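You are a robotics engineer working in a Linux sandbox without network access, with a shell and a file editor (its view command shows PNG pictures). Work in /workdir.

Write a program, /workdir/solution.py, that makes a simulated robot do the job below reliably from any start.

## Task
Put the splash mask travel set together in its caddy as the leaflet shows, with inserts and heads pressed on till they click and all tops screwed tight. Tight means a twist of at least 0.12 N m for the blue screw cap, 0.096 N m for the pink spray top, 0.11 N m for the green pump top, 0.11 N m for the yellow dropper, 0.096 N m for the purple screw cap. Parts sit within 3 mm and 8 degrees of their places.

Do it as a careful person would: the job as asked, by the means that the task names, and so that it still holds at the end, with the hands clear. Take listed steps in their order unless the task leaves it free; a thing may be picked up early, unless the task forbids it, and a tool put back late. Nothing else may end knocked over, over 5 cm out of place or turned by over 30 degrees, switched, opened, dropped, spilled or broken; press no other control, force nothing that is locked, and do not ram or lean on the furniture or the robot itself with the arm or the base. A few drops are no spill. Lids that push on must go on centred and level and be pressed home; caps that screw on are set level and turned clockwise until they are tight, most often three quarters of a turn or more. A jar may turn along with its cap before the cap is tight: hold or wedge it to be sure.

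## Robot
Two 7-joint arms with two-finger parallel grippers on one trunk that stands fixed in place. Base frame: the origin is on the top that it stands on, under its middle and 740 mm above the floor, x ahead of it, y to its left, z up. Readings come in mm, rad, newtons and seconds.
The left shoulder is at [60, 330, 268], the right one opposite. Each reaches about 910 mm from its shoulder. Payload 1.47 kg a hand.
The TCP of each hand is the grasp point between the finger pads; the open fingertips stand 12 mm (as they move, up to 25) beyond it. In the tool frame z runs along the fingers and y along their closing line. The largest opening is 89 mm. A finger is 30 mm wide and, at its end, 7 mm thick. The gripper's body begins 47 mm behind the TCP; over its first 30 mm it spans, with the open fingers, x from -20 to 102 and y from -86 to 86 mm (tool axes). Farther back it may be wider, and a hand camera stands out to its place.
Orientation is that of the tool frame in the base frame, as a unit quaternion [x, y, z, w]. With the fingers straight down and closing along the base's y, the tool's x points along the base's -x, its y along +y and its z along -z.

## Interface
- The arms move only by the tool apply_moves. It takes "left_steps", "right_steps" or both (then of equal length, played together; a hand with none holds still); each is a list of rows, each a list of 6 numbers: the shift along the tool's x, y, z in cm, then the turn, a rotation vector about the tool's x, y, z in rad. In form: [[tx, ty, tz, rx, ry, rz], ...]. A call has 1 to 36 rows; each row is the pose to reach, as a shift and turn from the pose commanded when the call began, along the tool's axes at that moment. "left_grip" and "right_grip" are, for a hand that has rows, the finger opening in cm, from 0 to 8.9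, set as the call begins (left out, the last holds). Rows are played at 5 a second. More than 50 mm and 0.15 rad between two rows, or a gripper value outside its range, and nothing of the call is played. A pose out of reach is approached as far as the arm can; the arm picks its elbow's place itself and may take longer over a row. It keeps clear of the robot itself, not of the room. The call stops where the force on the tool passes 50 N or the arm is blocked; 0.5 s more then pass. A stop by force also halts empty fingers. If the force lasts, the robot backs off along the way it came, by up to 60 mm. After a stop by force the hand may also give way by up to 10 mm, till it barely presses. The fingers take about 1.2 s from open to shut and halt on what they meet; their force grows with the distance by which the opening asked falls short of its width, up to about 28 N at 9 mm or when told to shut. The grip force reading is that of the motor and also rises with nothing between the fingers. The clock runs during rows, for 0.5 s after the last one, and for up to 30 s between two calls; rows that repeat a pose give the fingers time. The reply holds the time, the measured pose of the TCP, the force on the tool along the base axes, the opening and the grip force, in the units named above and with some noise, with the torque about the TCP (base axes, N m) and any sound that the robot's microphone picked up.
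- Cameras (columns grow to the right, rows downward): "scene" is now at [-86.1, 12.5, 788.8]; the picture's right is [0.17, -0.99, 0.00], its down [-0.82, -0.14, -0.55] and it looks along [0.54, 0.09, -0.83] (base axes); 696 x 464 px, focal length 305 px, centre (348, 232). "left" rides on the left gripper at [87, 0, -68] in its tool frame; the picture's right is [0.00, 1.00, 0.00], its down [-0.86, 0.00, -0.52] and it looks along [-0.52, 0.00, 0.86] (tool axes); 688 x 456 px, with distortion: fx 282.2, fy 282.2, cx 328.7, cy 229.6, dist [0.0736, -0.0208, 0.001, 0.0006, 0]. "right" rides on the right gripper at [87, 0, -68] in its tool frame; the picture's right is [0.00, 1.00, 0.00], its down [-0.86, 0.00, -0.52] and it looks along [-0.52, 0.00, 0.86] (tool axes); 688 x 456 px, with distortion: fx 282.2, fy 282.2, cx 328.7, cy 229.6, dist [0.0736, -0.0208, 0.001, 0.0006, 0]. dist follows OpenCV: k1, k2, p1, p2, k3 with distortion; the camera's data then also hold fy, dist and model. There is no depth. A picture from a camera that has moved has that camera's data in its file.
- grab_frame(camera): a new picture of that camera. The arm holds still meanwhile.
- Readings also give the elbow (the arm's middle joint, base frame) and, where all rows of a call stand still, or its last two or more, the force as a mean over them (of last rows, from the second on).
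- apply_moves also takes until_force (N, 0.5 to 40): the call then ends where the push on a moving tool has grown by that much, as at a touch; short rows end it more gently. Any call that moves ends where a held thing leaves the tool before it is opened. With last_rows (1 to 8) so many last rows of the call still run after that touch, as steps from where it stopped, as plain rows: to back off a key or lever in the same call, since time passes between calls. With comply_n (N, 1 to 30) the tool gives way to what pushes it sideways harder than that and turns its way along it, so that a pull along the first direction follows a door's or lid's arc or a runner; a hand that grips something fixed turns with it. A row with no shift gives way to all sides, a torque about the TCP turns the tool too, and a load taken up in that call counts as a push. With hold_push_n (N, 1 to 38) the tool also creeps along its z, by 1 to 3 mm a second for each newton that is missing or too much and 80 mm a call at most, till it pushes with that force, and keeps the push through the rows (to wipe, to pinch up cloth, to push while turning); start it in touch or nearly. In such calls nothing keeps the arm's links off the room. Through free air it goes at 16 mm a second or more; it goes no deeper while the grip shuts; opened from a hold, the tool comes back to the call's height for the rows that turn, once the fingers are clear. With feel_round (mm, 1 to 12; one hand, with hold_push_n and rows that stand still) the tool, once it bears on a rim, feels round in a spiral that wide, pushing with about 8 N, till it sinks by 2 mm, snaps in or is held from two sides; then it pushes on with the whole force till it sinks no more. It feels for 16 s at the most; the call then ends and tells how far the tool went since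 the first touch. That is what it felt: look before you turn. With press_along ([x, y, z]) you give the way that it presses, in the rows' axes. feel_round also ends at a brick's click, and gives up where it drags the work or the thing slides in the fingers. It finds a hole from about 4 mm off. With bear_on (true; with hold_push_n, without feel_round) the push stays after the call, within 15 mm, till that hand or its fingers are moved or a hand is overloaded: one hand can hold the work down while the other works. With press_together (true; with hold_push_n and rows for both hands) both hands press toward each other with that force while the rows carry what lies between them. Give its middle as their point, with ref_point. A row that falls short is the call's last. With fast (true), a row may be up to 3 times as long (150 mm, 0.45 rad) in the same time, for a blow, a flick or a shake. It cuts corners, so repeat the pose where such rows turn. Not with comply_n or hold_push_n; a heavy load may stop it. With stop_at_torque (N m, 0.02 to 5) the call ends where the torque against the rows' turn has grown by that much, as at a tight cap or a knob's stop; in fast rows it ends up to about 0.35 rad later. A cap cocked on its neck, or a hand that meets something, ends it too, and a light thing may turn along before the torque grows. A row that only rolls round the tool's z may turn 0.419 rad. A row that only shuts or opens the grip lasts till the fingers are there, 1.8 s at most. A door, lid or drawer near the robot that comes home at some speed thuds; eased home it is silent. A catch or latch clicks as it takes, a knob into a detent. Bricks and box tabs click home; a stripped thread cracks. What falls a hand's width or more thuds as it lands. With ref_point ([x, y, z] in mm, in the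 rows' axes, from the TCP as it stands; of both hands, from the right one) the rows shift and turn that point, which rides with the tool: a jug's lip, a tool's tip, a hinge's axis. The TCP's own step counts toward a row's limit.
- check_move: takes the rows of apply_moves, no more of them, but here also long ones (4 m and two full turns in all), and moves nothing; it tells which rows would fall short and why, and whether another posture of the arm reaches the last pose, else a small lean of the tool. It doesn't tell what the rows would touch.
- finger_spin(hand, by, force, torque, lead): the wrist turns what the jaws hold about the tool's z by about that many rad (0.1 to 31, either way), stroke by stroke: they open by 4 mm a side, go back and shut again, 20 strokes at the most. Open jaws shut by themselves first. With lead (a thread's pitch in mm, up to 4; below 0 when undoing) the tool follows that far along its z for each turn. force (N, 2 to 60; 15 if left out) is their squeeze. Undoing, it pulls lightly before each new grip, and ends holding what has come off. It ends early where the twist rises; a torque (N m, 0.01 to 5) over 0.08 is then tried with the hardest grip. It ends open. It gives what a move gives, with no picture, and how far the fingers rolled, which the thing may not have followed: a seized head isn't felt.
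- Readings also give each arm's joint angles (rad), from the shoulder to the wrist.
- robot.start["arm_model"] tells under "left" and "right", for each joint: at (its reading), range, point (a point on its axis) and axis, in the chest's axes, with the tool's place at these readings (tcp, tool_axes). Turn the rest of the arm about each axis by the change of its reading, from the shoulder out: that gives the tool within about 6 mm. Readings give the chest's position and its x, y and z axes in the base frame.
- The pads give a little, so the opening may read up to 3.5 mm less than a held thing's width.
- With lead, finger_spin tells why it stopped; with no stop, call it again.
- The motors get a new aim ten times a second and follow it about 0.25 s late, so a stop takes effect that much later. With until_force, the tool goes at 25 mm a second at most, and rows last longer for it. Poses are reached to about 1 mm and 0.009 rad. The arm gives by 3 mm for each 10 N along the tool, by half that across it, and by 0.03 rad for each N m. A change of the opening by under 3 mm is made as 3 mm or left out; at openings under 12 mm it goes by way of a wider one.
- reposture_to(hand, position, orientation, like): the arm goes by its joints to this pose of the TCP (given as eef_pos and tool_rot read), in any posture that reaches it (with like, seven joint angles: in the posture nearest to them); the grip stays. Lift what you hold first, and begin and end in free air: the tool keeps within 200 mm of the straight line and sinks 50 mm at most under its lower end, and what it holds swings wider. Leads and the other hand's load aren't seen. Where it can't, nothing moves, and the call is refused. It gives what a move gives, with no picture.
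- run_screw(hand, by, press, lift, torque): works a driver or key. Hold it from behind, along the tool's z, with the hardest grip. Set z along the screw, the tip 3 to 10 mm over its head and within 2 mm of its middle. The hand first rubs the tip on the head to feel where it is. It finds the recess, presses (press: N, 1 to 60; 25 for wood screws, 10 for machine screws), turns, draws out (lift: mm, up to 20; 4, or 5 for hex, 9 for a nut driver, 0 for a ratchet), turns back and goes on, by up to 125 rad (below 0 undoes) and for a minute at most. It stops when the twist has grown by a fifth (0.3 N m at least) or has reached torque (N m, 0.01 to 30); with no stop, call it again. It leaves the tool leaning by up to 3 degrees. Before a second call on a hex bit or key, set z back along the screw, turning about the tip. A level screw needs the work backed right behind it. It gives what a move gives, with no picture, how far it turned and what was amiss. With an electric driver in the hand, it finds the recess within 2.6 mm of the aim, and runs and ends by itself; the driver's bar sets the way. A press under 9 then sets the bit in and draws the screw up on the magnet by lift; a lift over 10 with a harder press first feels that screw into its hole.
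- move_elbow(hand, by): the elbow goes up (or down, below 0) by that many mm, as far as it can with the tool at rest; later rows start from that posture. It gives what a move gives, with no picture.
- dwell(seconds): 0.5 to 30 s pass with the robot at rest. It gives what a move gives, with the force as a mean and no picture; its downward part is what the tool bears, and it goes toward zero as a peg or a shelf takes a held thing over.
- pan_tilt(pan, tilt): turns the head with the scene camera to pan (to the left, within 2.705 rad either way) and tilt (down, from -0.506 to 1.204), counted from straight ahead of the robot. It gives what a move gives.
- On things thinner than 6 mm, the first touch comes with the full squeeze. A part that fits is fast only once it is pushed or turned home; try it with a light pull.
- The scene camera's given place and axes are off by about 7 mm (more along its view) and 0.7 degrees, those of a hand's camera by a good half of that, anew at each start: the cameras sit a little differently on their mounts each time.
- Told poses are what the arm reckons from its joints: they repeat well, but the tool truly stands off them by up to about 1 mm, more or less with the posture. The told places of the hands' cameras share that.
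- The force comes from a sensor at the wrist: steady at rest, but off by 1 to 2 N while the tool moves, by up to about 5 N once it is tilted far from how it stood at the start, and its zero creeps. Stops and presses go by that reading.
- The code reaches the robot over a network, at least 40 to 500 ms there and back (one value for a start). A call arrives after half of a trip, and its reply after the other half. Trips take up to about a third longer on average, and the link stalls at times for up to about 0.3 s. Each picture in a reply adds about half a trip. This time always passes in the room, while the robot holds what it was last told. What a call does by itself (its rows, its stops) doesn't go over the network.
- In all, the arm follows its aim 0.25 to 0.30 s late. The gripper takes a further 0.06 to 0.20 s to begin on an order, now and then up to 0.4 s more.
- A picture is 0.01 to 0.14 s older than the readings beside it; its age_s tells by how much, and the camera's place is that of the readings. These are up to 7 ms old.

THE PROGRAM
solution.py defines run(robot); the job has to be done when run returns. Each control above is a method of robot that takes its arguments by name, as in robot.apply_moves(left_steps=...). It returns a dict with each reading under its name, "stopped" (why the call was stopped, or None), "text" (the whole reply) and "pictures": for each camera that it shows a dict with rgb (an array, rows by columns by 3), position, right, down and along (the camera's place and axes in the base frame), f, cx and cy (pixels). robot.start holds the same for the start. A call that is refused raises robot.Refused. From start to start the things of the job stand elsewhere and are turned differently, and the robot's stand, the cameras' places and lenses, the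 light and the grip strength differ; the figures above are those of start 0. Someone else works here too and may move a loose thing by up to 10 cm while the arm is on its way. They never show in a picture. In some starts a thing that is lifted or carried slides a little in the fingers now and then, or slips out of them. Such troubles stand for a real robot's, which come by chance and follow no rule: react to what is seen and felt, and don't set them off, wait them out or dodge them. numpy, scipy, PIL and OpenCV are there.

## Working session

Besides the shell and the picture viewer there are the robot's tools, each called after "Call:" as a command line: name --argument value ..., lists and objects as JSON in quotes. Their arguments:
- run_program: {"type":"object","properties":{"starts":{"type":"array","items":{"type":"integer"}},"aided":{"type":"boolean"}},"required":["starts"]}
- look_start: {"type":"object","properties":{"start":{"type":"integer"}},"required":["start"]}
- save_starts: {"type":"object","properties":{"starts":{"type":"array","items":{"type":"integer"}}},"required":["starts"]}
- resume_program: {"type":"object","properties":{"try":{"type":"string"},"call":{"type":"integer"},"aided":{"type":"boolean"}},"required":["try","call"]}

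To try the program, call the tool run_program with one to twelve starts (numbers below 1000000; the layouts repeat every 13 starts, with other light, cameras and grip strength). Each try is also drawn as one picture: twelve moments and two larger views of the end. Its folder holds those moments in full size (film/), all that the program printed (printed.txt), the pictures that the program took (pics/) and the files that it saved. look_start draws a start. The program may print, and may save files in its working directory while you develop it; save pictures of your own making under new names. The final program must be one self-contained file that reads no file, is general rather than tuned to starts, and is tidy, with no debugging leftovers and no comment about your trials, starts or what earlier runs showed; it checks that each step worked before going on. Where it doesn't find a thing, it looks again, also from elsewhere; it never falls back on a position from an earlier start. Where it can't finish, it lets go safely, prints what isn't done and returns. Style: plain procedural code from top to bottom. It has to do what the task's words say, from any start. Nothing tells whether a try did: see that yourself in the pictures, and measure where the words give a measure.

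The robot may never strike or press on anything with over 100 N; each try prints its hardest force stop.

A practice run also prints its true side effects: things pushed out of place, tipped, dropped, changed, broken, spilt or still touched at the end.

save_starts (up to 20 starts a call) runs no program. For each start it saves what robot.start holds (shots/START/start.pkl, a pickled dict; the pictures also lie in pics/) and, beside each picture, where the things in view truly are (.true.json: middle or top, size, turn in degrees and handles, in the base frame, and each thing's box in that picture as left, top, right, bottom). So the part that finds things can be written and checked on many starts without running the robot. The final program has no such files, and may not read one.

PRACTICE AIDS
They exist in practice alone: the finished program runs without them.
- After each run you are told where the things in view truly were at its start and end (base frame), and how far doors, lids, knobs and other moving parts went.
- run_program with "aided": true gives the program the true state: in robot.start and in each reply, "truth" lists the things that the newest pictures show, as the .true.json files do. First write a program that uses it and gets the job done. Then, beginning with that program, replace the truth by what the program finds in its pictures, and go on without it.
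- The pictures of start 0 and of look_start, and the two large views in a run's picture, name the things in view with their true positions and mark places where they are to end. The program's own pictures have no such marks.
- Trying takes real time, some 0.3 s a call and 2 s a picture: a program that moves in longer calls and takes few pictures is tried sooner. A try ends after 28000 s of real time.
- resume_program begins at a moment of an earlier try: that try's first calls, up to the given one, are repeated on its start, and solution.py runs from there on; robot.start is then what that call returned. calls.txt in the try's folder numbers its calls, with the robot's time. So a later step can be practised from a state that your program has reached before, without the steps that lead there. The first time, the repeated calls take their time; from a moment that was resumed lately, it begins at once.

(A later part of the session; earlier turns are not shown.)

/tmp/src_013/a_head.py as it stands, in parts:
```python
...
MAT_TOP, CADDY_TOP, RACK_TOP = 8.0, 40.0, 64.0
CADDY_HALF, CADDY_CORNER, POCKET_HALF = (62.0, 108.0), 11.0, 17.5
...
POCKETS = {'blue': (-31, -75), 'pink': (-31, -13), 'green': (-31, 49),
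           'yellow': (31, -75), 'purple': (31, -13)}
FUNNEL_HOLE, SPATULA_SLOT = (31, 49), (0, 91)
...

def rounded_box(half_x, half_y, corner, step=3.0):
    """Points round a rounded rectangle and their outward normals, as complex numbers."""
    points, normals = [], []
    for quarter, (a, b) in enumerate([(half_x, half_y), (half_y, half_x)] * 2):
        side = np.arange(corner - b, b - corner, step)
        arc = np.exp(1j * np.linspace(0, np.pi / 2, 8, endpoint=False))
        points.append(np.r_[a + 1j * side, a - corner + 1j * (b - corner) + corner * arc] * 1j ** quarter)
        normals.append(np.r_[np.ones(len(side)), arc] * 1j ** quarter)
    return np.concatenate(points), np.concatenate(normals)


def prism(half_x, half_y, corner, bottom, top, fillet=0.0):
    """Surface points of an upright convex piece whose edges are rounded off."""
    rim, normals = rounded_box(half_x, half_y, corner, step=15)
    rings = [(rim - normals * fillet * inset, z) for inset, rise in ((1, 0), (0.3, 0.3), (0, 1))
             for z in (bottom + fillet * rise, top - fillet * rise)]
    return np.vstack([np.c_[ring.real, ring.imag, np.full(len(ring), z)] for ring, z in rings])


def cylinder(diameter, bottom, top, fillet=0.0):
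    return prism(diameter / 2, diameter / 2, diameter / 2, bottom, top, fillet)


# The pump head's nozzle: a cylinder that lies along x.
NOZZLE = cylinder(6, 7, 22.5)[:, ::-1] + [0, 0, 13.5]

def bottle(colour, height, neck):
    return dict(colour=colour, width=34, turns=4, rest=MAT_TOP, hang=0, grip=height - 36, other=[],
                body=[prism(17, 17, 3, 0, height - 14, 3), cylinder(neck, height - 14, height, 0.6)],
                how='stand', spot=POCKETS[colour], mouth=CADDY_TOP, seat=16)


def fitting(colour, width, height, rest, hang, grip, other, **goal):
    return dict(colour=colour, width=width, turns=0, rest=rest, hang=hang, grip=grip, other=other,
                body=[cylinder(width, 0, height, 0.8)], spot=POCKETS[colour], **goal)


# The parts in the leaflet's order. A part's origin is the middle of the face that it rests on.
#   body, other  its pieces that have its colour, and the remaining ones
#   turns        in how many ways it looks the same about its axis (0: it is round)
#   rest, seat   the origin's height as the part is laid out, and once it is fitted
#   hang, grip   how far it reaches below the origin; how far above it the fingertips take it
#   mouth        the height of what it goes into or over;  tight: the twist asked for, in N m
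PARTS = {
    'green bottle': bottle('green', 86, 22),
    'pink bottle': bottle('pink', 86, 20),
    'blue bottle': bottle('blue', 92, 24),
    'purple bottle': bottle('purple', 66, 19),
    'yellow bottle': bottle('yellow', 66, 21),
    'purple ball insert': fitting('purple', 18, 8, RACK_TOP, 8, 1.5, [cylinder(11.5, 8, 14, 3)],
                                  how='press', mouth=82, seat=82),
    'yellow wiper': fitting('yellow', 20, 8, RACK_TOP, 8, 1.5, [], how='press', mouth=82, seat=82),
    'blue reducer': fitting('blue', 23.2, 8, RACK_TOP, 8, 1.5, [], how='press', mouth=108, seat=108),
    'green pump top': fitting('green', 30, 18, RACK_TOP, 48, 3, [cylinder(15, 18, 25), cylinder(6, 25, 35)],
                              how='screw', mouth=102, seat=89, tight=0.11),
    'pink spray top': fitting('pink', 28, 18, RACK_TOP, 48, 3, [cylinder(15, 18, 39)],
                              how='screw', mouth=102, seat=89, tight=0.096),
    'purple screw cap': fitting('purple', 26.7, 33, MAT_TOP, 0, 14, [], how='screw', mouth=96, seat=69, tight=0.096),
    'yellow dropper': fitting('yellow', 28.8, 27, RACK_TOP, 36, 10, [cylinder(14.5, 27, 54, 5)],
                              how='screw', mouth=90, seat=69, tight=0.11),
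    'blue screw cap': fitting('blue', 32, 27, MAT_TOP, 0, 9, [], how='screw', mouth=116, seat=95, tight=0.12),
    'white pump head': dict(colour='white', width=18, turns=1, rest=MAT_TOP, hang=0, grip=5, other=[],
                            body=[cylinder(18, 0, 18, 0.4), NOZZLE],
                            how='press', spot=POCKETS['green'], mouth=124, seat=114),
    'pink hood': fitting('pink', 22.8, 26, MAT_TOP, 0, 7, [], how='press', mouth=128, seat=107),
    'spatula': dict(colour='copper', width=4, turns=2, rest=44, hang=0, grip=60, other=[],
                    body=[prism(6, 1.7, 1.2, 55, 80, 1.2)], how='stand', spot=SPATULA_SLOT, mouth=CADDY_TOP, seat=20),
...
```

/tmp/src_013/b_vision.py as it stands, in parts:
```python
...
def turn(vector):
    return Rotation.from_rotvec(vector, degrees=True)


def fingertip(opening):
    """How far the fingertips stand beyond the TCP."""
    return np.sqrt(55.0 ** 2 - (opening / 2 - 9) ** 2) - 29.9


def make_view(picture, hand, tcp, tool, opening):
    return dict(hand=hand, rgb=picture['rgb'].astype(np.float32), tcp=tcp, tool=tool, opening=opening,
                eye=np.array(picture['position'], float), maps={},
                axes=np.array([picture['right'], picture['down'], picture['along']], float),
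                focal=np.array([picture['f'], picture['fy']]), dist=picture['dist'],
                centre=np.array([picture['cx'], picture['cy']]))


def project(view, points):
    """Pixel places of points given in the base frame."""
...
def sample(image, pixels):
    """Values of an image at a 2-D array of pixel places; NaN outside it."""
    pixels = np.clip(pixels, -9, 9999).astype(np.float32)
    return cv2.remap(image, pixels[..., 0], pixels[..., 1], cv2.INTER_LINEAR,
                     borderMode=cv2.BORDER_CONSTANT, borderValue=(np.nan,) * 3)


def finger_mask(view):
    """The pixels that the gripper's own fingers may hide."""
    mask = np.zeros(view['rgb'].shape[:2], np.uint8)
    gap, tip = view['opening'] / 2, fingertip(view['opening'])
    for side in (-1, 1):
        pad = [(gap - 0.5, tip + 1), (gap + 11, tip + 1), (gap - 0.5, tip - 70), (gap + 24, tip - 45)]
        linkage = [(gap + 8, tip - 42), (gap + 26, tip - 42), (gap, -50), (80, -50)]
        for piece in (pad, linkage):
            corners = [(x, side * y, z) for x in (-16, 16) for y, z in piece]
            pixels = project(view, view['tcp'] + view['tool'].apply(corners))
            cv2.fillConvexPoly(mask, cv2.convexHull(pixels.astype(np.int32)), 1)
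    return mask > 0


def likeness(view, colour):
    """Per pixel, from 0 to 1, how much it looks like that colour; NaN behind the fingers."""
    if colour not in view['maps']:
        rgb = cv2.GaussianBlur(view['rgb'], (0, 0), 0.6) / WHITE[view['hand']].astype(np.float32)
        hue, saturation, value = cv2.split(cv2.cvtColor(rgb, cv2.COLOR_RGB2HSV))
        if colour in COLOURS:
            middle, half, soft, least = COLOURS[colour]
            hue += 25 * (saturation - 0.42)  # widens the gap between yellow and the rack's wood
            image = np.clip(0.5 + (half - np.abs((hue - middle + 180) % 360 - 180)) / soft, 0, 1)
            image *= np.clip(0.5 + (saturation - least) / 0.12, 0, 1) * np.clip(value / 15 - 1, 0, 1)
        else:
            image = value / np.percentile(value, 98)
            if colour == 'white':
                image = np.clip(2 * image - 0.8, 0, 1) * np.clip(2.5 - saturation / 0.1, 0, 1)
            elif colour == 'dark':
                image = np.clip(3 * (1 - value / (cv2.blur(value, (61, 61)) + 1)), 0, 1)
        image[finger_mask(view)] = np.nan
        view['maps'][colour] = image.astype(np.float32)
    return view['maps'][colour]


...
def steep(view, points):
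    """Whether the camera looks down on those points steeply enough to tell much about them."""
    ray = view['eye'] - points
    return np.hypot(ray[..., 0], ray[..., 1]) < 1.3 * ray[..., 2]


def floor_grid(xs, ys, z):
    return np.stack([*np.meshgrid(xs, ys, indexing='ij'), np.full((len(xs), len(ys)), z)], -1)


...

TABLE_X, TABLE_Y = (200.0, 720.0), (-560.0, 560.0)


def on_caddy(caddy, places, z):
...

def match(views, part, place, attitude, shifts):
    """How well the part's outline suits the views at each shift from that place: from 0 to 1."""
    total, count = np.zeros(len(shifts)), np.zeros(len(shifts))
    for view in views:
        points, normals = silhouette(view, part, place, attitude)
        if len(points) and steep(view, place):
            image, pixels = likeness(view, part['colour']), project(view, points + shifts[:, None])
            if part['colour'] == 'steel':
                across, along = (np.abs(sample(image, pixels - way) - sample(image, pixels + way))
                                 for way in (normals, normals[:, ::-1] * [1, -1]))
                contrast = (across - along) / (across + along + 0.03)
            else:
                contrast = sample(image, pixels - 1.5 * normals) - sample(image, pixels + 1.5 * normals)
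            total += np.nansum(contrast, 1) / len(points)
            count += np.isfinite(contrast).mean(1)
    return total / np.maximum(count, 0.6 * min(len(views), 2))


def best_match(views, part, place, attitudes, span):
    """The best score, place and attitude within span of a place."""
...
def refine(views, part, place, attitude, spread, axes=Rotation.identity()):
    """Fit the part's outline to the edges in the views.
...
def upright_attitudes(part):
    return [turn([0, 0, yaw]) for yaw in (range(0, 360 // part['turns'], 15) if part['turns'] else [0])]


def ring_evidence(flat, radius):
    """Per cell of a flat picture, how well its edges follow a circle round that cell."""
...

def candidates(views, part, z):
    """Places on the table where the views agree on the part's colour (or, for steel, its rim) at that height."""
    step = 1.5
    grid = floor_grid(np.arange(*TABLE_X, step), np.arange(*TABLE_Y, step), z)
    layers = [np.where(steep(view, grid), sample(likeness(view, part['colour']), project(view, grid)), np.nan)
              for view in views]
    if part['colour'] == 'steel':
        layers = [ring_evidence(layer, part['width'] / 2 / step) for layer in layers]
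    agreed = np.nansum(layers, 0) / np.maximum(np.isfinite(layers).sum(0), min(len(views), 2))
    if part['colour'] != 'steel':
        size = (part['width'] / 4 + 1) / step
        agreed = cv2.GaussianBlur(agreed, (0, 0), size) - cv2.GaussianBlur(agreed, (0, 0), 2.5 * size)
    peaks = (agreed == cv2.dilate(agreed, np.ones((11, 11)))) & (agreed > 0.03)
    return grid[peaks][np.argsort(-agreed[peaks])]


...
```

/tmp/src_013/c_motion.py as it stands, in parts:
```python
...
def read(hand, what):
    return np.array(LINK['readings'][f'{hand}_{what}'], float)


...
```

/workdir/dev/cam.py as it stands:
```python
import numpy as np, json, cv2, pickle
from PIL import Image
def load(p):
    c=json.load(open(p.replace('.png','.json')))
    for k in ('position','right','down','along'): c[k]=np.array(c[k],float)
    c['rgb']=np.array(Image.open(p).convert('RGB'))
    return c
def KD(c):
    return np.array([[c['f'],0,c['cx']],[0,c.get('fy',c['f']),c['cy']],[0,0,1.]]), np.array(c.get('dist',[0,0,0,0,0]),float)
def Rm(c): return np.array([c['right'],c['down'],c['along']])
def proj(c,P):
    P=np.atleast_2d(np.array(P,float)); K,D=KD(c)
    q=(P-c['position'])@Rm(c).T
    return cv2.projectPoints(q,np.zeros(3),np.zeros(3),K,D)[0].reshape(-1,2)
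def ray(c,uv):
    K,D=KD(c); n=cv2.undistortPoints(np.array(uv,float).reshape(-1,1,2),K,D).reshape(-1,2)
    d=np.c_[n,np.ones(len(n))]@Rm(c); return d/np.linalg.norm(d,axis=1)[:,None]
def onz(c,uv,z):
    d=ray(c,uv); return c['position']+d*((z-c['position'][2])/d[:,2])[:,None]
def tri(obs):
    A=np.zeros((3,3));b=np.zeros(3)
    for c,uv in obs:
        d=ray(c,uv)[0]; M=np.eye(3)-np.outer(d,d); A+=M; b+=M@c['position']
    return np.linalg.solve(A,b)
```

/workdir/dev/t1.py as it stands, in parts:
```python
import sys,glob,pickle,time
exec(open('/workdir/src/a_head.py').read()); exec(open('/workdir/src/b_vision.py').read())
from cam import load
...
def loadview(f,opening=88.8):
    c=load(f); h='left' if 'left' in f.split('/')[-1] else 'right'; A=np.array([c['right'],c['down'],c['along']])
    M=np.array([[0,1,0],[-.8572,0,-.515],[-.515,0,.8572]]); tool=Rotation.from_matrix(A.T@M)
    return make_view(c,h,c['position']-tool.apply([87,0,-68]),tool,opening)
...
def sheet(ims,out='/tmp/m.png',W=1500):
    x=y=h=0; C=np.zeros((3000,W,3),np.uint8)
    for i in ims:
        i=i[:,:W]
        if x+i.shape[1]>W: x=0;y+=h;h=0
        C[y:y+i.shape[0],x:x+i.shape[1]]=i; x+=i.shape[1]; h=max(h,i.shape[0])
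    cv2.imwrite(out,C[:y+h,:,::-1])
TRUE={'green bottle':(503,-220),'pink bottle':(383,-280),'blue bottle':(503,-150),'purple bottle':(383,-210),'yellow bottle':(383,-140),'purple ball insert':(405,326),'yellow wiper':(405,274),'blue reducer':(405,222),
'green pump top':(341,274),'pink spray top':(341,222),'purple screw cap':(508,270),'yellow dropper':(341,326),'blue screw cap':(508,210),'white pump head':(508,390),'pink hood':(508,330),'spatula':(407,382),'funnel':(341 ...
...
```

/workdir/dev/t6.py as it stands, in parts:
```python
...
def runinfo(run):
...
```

```bash
cd /workdir; cut -c1-190 runs/016_start4/log.txt | sed 's/array//g; s/  */ /g'; echo; grep "HEAD\|pan_\|snap\|descend" runs/017_start5/log.txt | cut -c1-190; python3 - <<'E'
import json,glob
for s in range(13):
    for g in glob.glob(f'/workdir/shots/{s}/pics/*true.json'):
        for t in json.load(open(g))['things']:
            if 'travel set' in t['name'] or 'caddy' in t['name']: print(s,g[-20:],{k:v for k,v in t.items() if k!='box'})
E
```

```text
1 178.6 pan_ r [400.9, -399.0, 280.0] yaw-179.9 F [-0.1, -0.5, 0.2] Tz 0.0 op 42.3 j1 0.74 {'pan': 2.0, 'tilt': -0.4} ['the head leant on something, up to 184 N', 'hardest press of base, tru
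2 PIC {'camera': 'scene'}
3 PIC {'camera': 'left'}
HEAD ([418.0, 89.0, 123.0], 89.0, 0)
4 180.1 appl l [413.8, 88.9, 144.4] yaw-184.1 F [0.9, 0.0, 0.3] Tz 0.01 op 26.0 j1 1.00 {'until_force': 8} ['the head leant on something, up to 4 N', 'hardest press of base, trunk or arm so 
 off aim [ 0.2 -1. -0.1]
 > descend -0.1 cpu0.0
5 181.3 appl l [413.8, 88.9, 144.4] yaw-184.1 F [0.8, 0.0, 0.4] Tz 0.01 op 18.0 j1 1.00 {'left_grip': 0.0} ['hardest press of base, trunk or arm so far: 179 N']
 off aim [ 0.2 -1. -0.1]
6 182.2 appl l [413.7, 89.1, 144.7] yaw-186.4 F [1.1, 0.1, 0.2] Tz 0.01 op 18.0 j1 1.00 ['hardest press of base, trunk or arm so far: 179 N']
HEAD ([418.0, 89.0, 124.0], 86.0, 0) ([412.0, 89.0, 82.0], 84.0, 0) [-0.01 0.16 0.01]
7 183.0 appl l [413.8, 89.0, 144.8] yaw-188.8 F [0.7, -0.7, 0.3] Tz 0.15 op 18.0 j1 1.00 ['hardest press of base, trunk or arm so far: 179 N']
 off aim [ 0.2 -0.9 0.3]
HEAD ([418.0, 89.0, 124.0], 84.0, 0) ([412.0, 89.0, 82.0], 82.0, 0) [-0.03 0.02 0.15]
8 184.4 appl l [413.8, 89.0, 144.7] yaw-189.3 F [0.5, 0.0, 0.3] Tz 0.0 op 26.0 j1 1.00 {'left_grip': 2.6} ['hardest press of base, trunk or arm so far: 179 N']
 off aim [ 0.2 -0.9 0.2]
9 185.3 appl l [412.3, 89.9, 159.5] yaw-189.3 F [1.0, -0.2, 0.5] Tz 0.0 op 26.0 j1 0.99 ['hardest press of base, trunk or arm so far: 179 N']
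10 PIC {'camera': 'left'}
HEAD end ([419.0, 88.0, 123.0], 85.0, 0)
11 186.7 appl l [413.7, 89.4, 144.8] yaw-189.3 F [0.6, 0.0, 0.3] Tz 0.01 op 26.0 j1 0.99 {'until_force': 8} ['hardest press of base, trunk or arm so far: 179 N']
 > descend 0.3 cpu0.0
12 188.1 appl l [413.6, 89.4, 144.7] yaw-189.3 F [0.5, 0.1, 0.4] Tz 0.0 op 18.0 j1 0.99 {'left_grip': 0.0} ['hardest press of base, trunk or arm so far: 179 N']
13 188.9 appl l [413.6, 89.3, 144.7] yaw-184.4 F [0.7, 0.3, 0.3] Tz -0.07 op 18.0 j1 0.99 ['hardest press of base, trunk or arm so far: 179 N']
HEAD ([419.0, 89.0, 123.0], 90.0, 0) ([412.0, 89.0, 82.0], 87.0, 0) [-0.02 0.11 -0.07]
14 189.8 appl l [413.5, 89.3, 144.6] yaw-179.1 F [0.6, 0.1, 0.4] Tz 0.01 op 18.0 j1 0.98 ['heard: pop', 'hardest press of base, trunk or arm so far: 179 N']
HEAD ([419.0, 90.0, 123.0], 95.0, 0) ([412.0, 89.0, 82.0], 87.0, 0) [-0.01 0.09 0.01]
15 190.6 appl l [413.5, 89.3, 144.6] yaw-174.3 F [0.6, -0.2, 0.3] Tz 0.01 op 18.0 j1 0.98 ['hardest press of base, trunk or arm so far: 179 N']
HEAD ([418.0, 90.0, 123.0], 100.0, 0) ([412.0, 89.0, 82.0], 87.0, 0) [0.04 0.08 0.01]
16 191.4 appl l [413.6, 89.3, 144.5] yaw-169.1 F [0.6, 0.1, 0.3] Tz 0.0 op 18.0 j1 0.97 ['hardest press of base, trunk or arm so far: 179 N']
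HEAD ([418.0, 91.0, 123.0], 105.0, 0) ([412.0, 89.0, 82.0], 87.0, 0) [-0.01 0.07 0. ]
17 192.7 appl l [413.5, 89.3, 144.5] yaw-169.1 F [0.6, 0.2, 0.3] Tz 0.01 op 26.0 j1 0.97 {'left_grip': 2.6} ['heard: snap', 'hardest press of base, trunk or arm so far: 179 N']
18 193.5 appl l [412.8, 90.1, 159.6] yaw-169.1 F [0.3, -0.1, 0.6] Tz 0.0 op 26.0 j1 0.97 ['hardest press of base, trunk or arm so far: 179 N']
19 PIC {'camera': 'left'}
HEAD end ([418.0, 91.0, 123.0], 105.0, 0)

1 162.2 pan_ r [400.5, -398.9, 279.6] yaw-180.0 F [-0.2, -0.1, 0.3] Tz -0.01 op 41.9 j1 0.74 {'pan': 2.0, 'tilt': -0.4} ['the head leant on something, up to 194 N', 'hardest press of base, t
HEAD ([515.0, 390.0, 19.0], 90.0, 2)
HEAD ([514.0, 390.0, 160.0], 90.0, 2)
HEAD ([500.0, 248.0, 160.0], 90.0, 2)
HEAD ([510.0, 389.0, 160.0], 90.0, 2)
HEAD ([500.0, 248.0, 160.0], 90.0, 2)
HEAD ([509.0, 389.0, 160.0], 90.0, 2)
HEAD ([500.0, 249.0, 160.0], 90.0, 2)
HEAD ([419.0, 88.0, 159.0], 89.0, 2)
  > descend 2.3 cpu0.0
21 185.6 appl l [421.4, 88.7, 143.5] yaw-89.9 F [-2.6, 2.2, 14.5] Tz 0.05 op 31.4 j1 0.35 {'hold_push_n': 15} ['heard: snap', 'hardest press of base, trunk or arm so far: 192 N']
HEAD end ([418.0, 89.0, 123.0], 90.0, 0)
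```

View /workdir/runs/016_start4/film.png

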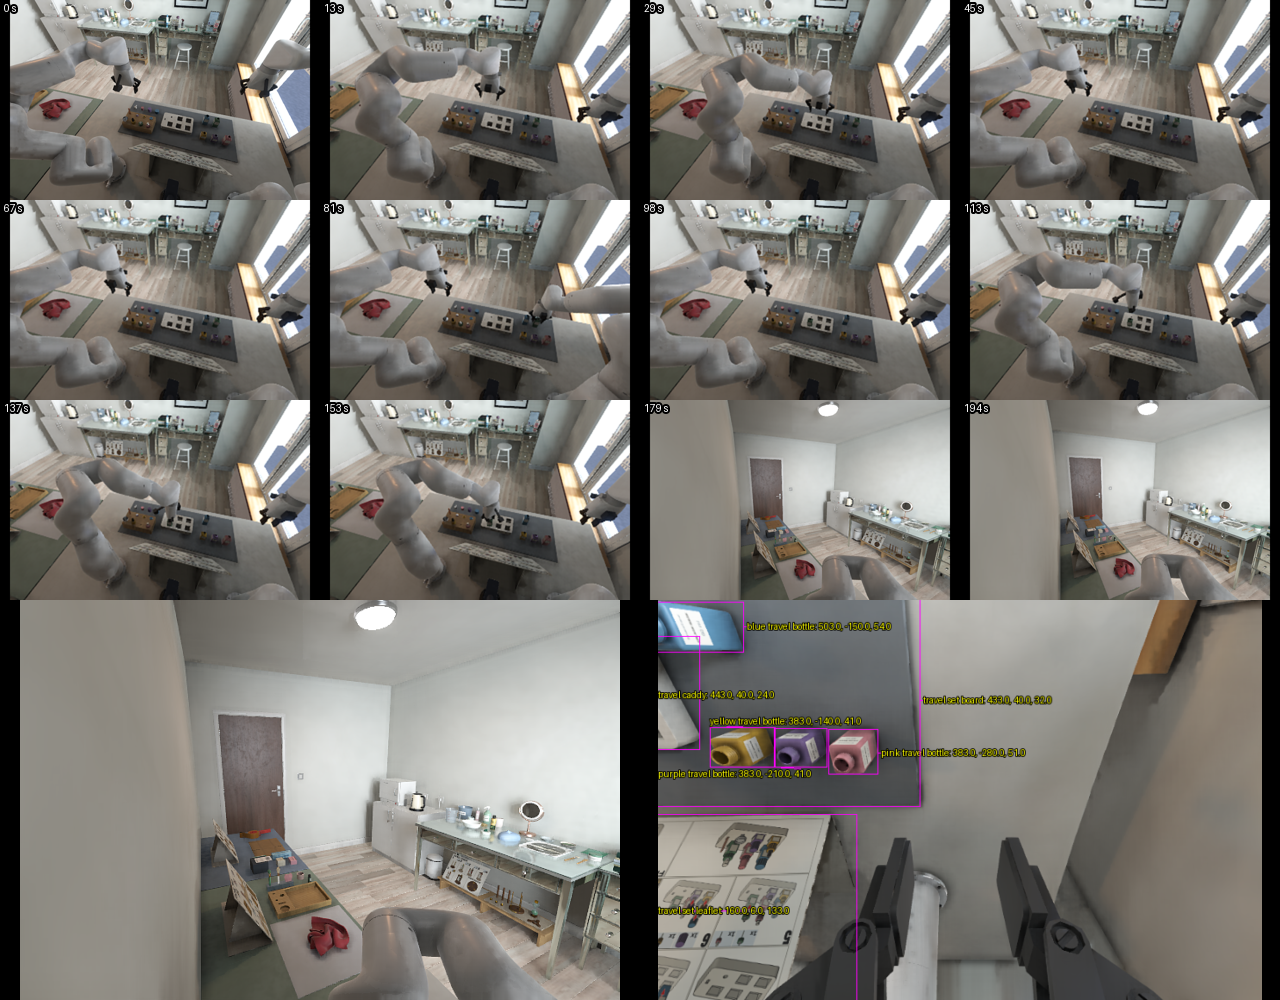

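```bash
cd /workdir
cd dev; cat > t13.py <<'E'
from t1 import *
import re
NM={'small funnel':1,'cream spatula':1,'white pump head':1,'pink spray hood':1,'purple screw cap':1,'blue screw cap':1,'yellow dropper':1,'pink spray top':1,'green pump top':1,'blue flow reducer':1,'yellow dropper wiper':1,'purple ball insert':1}
out={}
for run in ('014_start21','014_start22','014_start23','014_start24','014_start25'):
    TR=pickle.load(open(f'/workdir/runs/{run}/truth.pkl','rb')); F=[f for f in sorted(glob.glob(f'/workdir/runs/{run}/pics/*.png')) if '000_' not in f]
    best={}
    for (n,h,op,tr),f in zip(TR,F):
        v=None
        for t in tr:
            if t['name'] in NM and t['tilt']>30:
                v=v or loadview(f,op); c=np.array(t['centre']); uv=project(v,c[None])[0]; d=np.linalg.norm(v['eye']-c)
                if 40<uv[0]<650 and 40<uv[1]<270 and d<best.get(t['name'],(999,))[0]:
                    r=int(282/d*(max(t['size'])/2+10)); u=uv.astype(int); im=v['rgb'][max(u[1]-r,0):u[1]+r,max(u[0]-r,0):u[0]+r].astype(np.uint8)
                    best[t['name']]=(d,cv2.resize(im,(166,166),interpolation=cv2.INTER_CUBIC))
    for k,(d,im) in best.items(): out.setdefault(k,[]).append(im)
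sheet([i for k in sorted(out) for i in out[k]])
E
python3 t13.py
```

```text
(no output)
```

View /tmp/m.png

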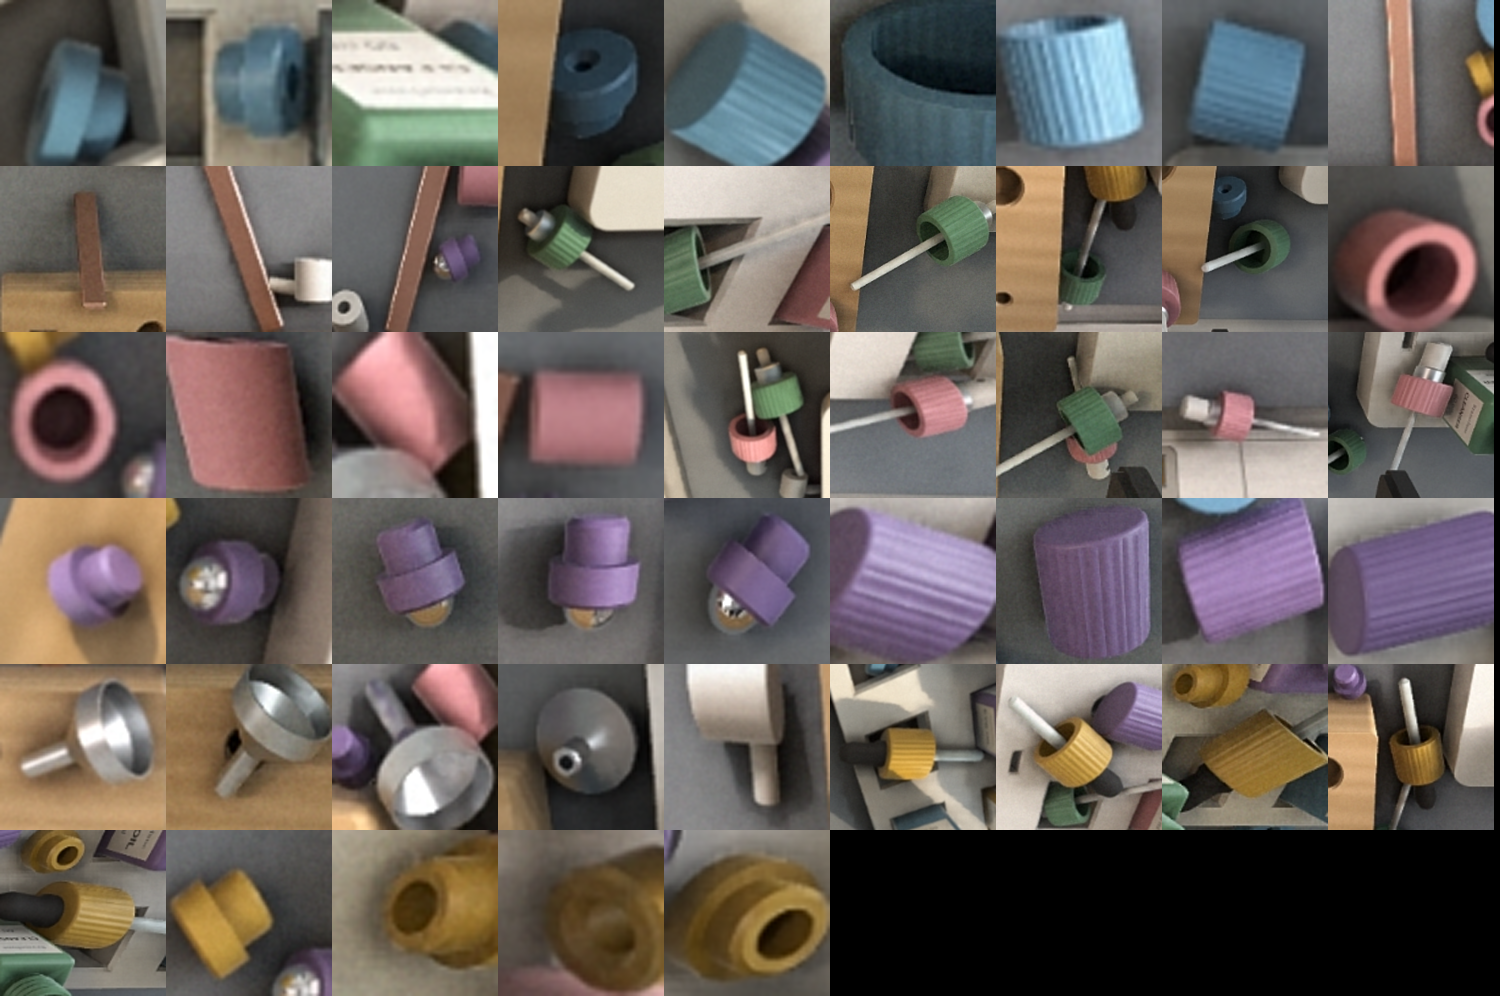

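```bash
cd /workdir; cp -r src /tmp/src_017; python3 - <<'E'
import re
a=open('src/a_head.py').read()
i=a.index("# The pump head's nozzle")
a=a[:i]+'''def bottle(colour, height, neck):
    return dict(colour=colour, width=34, turns=4, rest=MAT_TOP, hang=0, grip=height - 36, hold=height - 40,
                body=[prism(17, 17, 3, 0, height - 14, 3), cylinder(neck, height - 14, height, 0.6)],
                other=[], sunk=[], marks=[], how='stand', spot=POCKETS[colour], mouth=CADDY_TOP, seat=16)


def insert(colour, width, plug, neck_top, other=()):
    return dict(colour=colour, width=width, turns=0, rest=RACK_TOP, hang=8, grip=1.5, hold=-1.5,
                body=[cylinder(width, 0, 8, 0.8)], other=list(other), sunk=[cylinder(plug, -8, 0, 0.5)],
                marks=list(other), how='press', spot=POCKETS[colour], mouth=neck_top, seat=neck_top)


def tube_top(colour, width, height, grip, tube, hang, other, **goal):
    return dict(colour=colour, width=width, turns=0, rest=RACK_TOP, hang=hang, grip=grip, hold=-3,
                body=[cylinder(width, 0, height, 0.8)], other=other, sunk=[],
                marks=other + [cylinder(tube, -hang, 0)], how='screw', spot=POCKETS[colour], **goal)


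def cap(colour, width, height, grip, **goal):
    return dict(colour=colour, width=width, turns=0, rest=MAT_TOP, hang=0, grip=grip, hold=grip - 2.5,
                body=[cylinder(width, 0, height, 0.8)], other=[], sunk=[],
                marks=[cylinder(width - 6.6, 0, 0.1)], spot=POCKETS[colour], **goal)


# The pump head is gripped from its back to its nozzle's tip, so that it cannot roll between the fingers.
# Its origin is midway between the two, this far off its axis; the nozzle lies along its y.
HEAD_AXIS = np.array([0.0, -6.75, 0.0])
NOZZLE = cylinder(6, 7, 22.5)[:, [0, 2, 1]] + [0, 0, 13.5]

# The parts in the leaflet's order. A part's origin is the middle of the face that it rests on.
#   body, other  its pieces that have its colour, and the remaining ones, as they show when it is laid out
#   sunk, marks  pieces of its colour that the rack hides; pieces whose edges tell its two ends apart
#   turns        in how many ways it looks the same about its axis (0: it is round)
#   rest, seat   the origin's height as the part is laid out, and once it is fitted
#   hang, grip   how far it reaches below the origin; how far above it the fingertips take it
#   hold         up to what height a hand may hold it while the other hand takes it over
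#   mouth        the height of what it goes into or over;  tight: the twist asked for, in N m
PARTS = {
    'green bottle': bottle('green', 86, 22),
    'pink bottle': bottle('pink', 86, 20),
    'blue bottle': bottle('blue', 92, 24),
    'purple bottle': bottle('purple', 66, 19),
    'yellow bottle': bottle('yellow', 66, 21),
    'purple ball insert': insert('purple', 18, 12.4, 82, [cylinder(11.5, 8, 14, 3)]),
    'yellow wiper': insert('yellow', 20, 14.4, 82),
    'blue reducer': insert('blue', 23.2, 17.2, 108),
    'green pump top': tube_top('green', 30, 18, 3, 4, 48, [cylinder(15, 18, 25), cylinder(6, 25, 35)],
                               mouth=102, seat=89, tight=0.11),
    'pink spray top': tube_top('pink', 28, 18, 3, 3.2, 48, [cylinder(15, 18, 39)], mouth=102, seat=89, tight=0.096),
    'purple screw cap': cap('purple', 26.7, 33, 14, how='screw', mouth=96, seat=69, tight=0.096),
    'yellow dropper': tube_top('yellow', 28.8, 27, 10, 5.5, 36, [cylinder(14.5, 27, 54, 5)],
                               mouth=90, seat=69, tight=0.11),
    'blue screw cap': cap('blue', 32, 27, 11, how='screw', mouth=116, seat=95, tight=0.12),
    'white pump head': dict(colour='white', width=31.5, turns=1, rest=MAT_TOP, hang=0, grip=8, hold=5.5,
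                            body=[cylinder(18, 0, 18, 0.4) + HEAD_AXIS, NOZZLE + HEAD_AXIS], other=[], sunk=[],
                            marks=[cylinder(6.5, 0, 0.1) + HEAD_AXIS], how='press', heading=-90,
                            spot=(POCKETS['green'][0] - HEAD_AXIS[1], POCKETS['green'][1]), mouth=124, seat=114),
    'pink hood': cap('pink', 22.8, 26, 10, how='press', mouth=128, seat=107),
    'spatula': dict(colour='copper', width=4, turns=2, rest=44, hang=0, grip=60, hold=50,
                    body=[prism(6, 1.7, 1.2, 55, 80, 1.2)], other=[], sunk=[prism(6, 1.7, 1.2, 0, 55)], marks=[],
                    how='stand', spot=SPATULA_SLOT, mouth=CADDY_TOP, seat=20),
    'funnel': dict(colour='steel', width=38, turns=0, rest=44, hang=0, grip=39, hold=21,
                   body=[cylinder(37, 49.9, 50)], other=[], marks=[],
                   sunk=[np.vstack([cylinder(38, 40, 50), cylinder(8, 24, 25)]), cylinder(8, 0, 24)],
                   how='stand', spot=FUNNEL_HOLE, mouth=CADDY_TOP, seat=20),
}
# The spatula leans, so its slot in the rack tells where to take it.
RACK_SLOT = dict(colour='dark', turns=2, body=[prism(7.75, 3.75, 0.5, 19.9, 20)], other=[])
'''
a=a.replace('''def rounded_box(''','''def rounded_box(''',1)
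open('src/a_head.py','w').write(a)

b=open('src/b_vision.py').read()
b=b.replace("eye=np.array(picture['position'], float), maps={},","eye=np.array(picture['position'], float), maps={}, known=[],")
i=b.index('def finger_mask'); j=b.index('def likeness')
b=b[:i]+'''def masked(view):
    """The pixels that show the gripper's own fingers, or things known not to be the one sought."""
    mask = np.zeros(view['rgb'].shape[:2], np.uint8)
    for piece in view['known']:
        cv2.fillConvexPoly(mask, cv2.convexHull(project(view, piece).astype(np.int32)), 1)
    mask = cv2.dilate(mask, np.ones((5, 5)))
    gap, tip = view['opening'] / 2, fingertip(view['opening'])
    for side in (-1, 1):
        pad = [(gap - 0.5, tip + 1), (gap + 11, tip + 1), (gap - 0.5, tip - 70), (gap + 24, tip - 45)]
        linkage = [(gap + 8, tip - 42), (gap + 26, tip - 42), (gap, -50), (80, -50)]
        for piece in (pad, linkage):
            corners = [(x, side * y, z) for x in (-16, 16) for y, z in piece]
            pixels = project(view, view['tcp'] + view['tool'].apply(corners))
            cv2.fillConvexPoly(mask, cv2.convexHull(pixels.astype(np.int32)), 1)
    return mask > 0


'''+b[j:]
b=b.replace('image[finger_mask(view)]','image[masked(view)]').replace("NaN behind the fingers.","NaN where it is masked.")
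b=b.replace('''def match(views, part, place, attitude, shifts):
    """How well the part's outline suits the views at each shift from that place: from 0 to 1."""''','''def match(views, part, place, attitude, shifts=np.zeros((1, 3)), leeway=1.5):
    """How well the part's outline suits the views at each shift from that place: from 0 to 1."""''')
b=b.replace("sample(image, pixels - 1.5 * normals) - sample(image, pixels + 1.5 * normals)","sample(image, pixels - leeway * normals) - sample(image, pixels + leeway * normals)")
b=b.replace("if len(points) and steep(view, place):","if len(points) and (steep(view, place) or len(views) == 1):")
i=b.index('def candidates')
b=b[:i]+'''def candidates(views, part, heights):
    """Places over the table where the views agree on the part's colour (or, for steel, its rim), the best first."""
    step, grids, maps = 1.5, [], []
    for z in heights:
        grid = floor_grid(np.arange(LEAFLET_FOOT, TABLE_X[1], step), np.arange(*TABLE_Y, step), z)
        layers = [np.where(steep(view, grid), sample(likeness(view, part['colour']), project(view, grid)), np.nan)
                  for view in views]
        if part['colour'] == 'steel':
            layers = [ring_evidence(layer, part['width'] / 2 / step) for layer in layers]
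        agreed = np.nansum(layers, 0) / np.maximum(np.isfinite(layers).sum(0), min(len(views), 2))
        if part['colour'] != 'steel':
            size = (np.ptp(part['body'][0][:, 1]) / 4 + 1) / step
            agreed = cv2.GaussianBlur(agreed, (0, 0), size) - cv2.GaussianBlur(agreed, (0, 0), 2.5 * size)
        grids.append(grid)
        maps.append(agreed)
    maps = np.array(maps)
    peaks = (maps == cv2.dilate(maps.max(0), np.ones((11, 11)))) & (maps > 0.03)
    return np.array(grids)[peaks][np.argsort(-maps[peaks])]


def search(views, part, caddy):
    """The best score, place and attitude of a part that stands as laid out, anywhere outside the caddy."""
    top = part['rest'] + part['body'][0][:, 2].max() - (0 if part['colour'] == 'steel' else 3)
    spots = [spot for spot in candidates(views, part, [top])
             if spot[0] > LEAFLET_FOOT + top / 3 and not over_caddy(caddy, spot)]
    found = [best_match(views, part, np.r_[spot[:2], part['rest']], upright_attitudes(part), 9) for spot in spots[:8]]
    return max(found, key=lambda result: result[0], default=(0.0, None, None))


def over_caddy(caddy, point):
    inside = turn([0, 0, -caddy[2]]).apply([point[0] - caddy[0], point[1] - caddy[1], 0])
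    return abs(inside[0]) < CADDY_HALF[0] and abs(inside[1]) < CADDY_HALF[1]


# ---------------------------------------------------------------- finding a part that has fallen

def cube(half, step):
    steps = np.arange(-half, half + 0.1, step)
    return np.stack(np.meshgrid(steps, steps, steps), -1).reshape(-1, 3)


def whole(part):
    """The part as it shows when nothing hides it."""
    return dict(part, body=part['body'] + part['sunk'])


def patch_middle(views, part, spot):
    """The middle of the space round a spot where the views agree on the part's colour."""
    reach = np.linalg.norm(np.ptp(np.vstack(part['body']), axis=0)) / 2 + 6
    offsets = cube(reach, reach / 12)
    offsets = offsets[np.linalg.norm(offsets, axis=1) < reach]
    for _ in range(0 if part['colour'] == 'steel' else 4):
        seen = np.array([sample(likeness(view, part['colour']), project(view, (spot + offsets)[None]))[0]
                         for view in views])
        weights = (np.nansum(seen, 0) / np.maximum(np.isfinite(seen).sum(0), len(views) - 1)) ** 6 + 1e-9
        spot = spot + np.average(offsets, 0, weights)
    return spot


def fit_any_way(views, part, spot):
    """The best score, place and attitude of a part near a spot, whichever way it lies."""
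    shape, marks = whole(part), dict(colour='steel', body=part['marks'], other=[])
    points = np.vstack(shape['body'])
    middle, spot = (points.min(0) + points.max(0)) / 2, patch_middle(views, shape, spot)
    shifts, found = cube(9, 3), []
    rolls = {1: range(0, 360, 45), 2: (0, 90)}.get(part['turns'], [0])
    for tilt in np.linspace(0, 180, 9):
        attitudes = [Rotation.from_euler('ZYZ', [heading, tilt, roll], degrees=True)
                     for heading in range(0, 360, 15) for roll in rolls]
        scores = np.array([match(views, shape, spot - attitude.apply(middle), attitude, shifts, 3.0)
                           for attitude in attitudes])
        which, where = np.unravel_index(scores.argmax(), scores.shape)
        for attitude in (attitudes[which], attitudes[which] * turn([0, 180, 0])):
            place = spot + shifts[where] - attitude.apply(middle)
            for _ in range(2):
                place, attitude = refine(views, shape, place, attitude, [5, 5, 5, 10, 10, 10])
            score = match(views, shape, place, attitude)[0]
            hint = 0.5 * match(views, marks, place, attitude)[0] if part['marks'] else 0.0
            found.append((score + hint + 0.02 * attitude.apply([0, 0, 1])[2], score, place, attitude))
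    return max(found, key=lambda result: result[0])[1:]
'''
b=b.replace("TABLE_X, TABLE_Y = (200.0, 720.0), (-560.0, 560.0)\n","TABLE_X, TABLE_Y = (200.0, 720.0), (-560.0, 560.0)\nLEAFLET_FOOT = 270.0  # the leaflet leans back from this x toward the robot\n")
open('src/b_vision.py','w').write(b)
E
sed -i 's/finger_mask/masked/' dev/t1.py; sed -n 1,48p src/a_head.py | tail -12
cd dev; cat > t14.py <<'E'
from t6 import *
for run in sys.argv[1:]:
    pics,cal=runinfo(run); dy=cal['left'][1]-40; V=[loadview(p['f']) for p in pics[:6]]; s=''
    for n,p in PARTS.items():
        sc,pl,att=search(V,p,cal['left']); e=np.linalg.norm(pl[:2]-np.array(TRUE[n])-[6.75*('head' in n),dy])
        s+=' %.2f%s'%(sc,'' if e<4 else '!%s%d'%(n,e))
    print(run,s)
E
python3 t14.py 014_start21 014_start22 014_start23 014_start25 013_start13 013_start17 013_start20
```

```text
    rings = [(rim - normals * fillet * inset, z) for inset, rise in ((1, 0), (0.3, 0.3), (0, 1))
             for z in (bottom + fillet * rise, top - fillet * rise)]
    return np.vstack([np.c_[ring.real, ring.imag, np.full(len(ring), z)] for ring, z in rings])


def cylinder(diameter, bottom, top, fillet=0.0):
    return prism(diameter / 2, diameter / 2, diameter / 2, bottom, top, fillet)


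def bottle(colour, height, neck):
    return dict(colour=colour, width=34, turns=4, rest=MAT_TOP, hang=0, grip=height - 36, hold=height - 40,
                body=[prism(17, 17, 3, 0, height - 14, 3), cylinder(neck, height - 14, height, 0.6)],
014_start21  0.52 0.56 0.58 0.57 0.61 0.70 0.67 0.65 0.78 0.86 0.70 0.58!yellow dropper4 0.66 0.65 0.42 0.52 0.59
014_start22  0.64 0.65 0.72 0.70 0.61 0.61 0.78 0.59 0.65 0.75 0.64 0.63 0.66 0.69 0.91 0.59 0.59
014_start23  0.67 0.60 0.67 0.63 0.66 0.75 0.84 0.78 0.82 0.90 0.80 0.47!yellow dropper4 0.75 0.68 0.92 0.60 0.62
014_start25  0.66 0.65 0.60 0.60 0.65 0.78 0.88 0.73 0.84 0.94 0.75 0.59 0.68 0.74 0.89 0.61 0.64
013_start13  0.59 0.71 0.70 0.64 0.66 0.62 0.79 0.61 0.77 0.70 0.68 0.63 0.85 0.68 0.64 0.49 0.65
013_start17  0.47 0.47 0.39 0.48 0.54 0.76 0.81 0.67 0.74 0.77 0.67 0.88 0.75 0.56 0.95 0.61 0.66
013_start20  0.73 0.68 0.70 0.74 0.69 0.69 0.74 0.64 0.73 0.75 0.71 0.69 0.63 0.62 0.85 0.63 0.56
```

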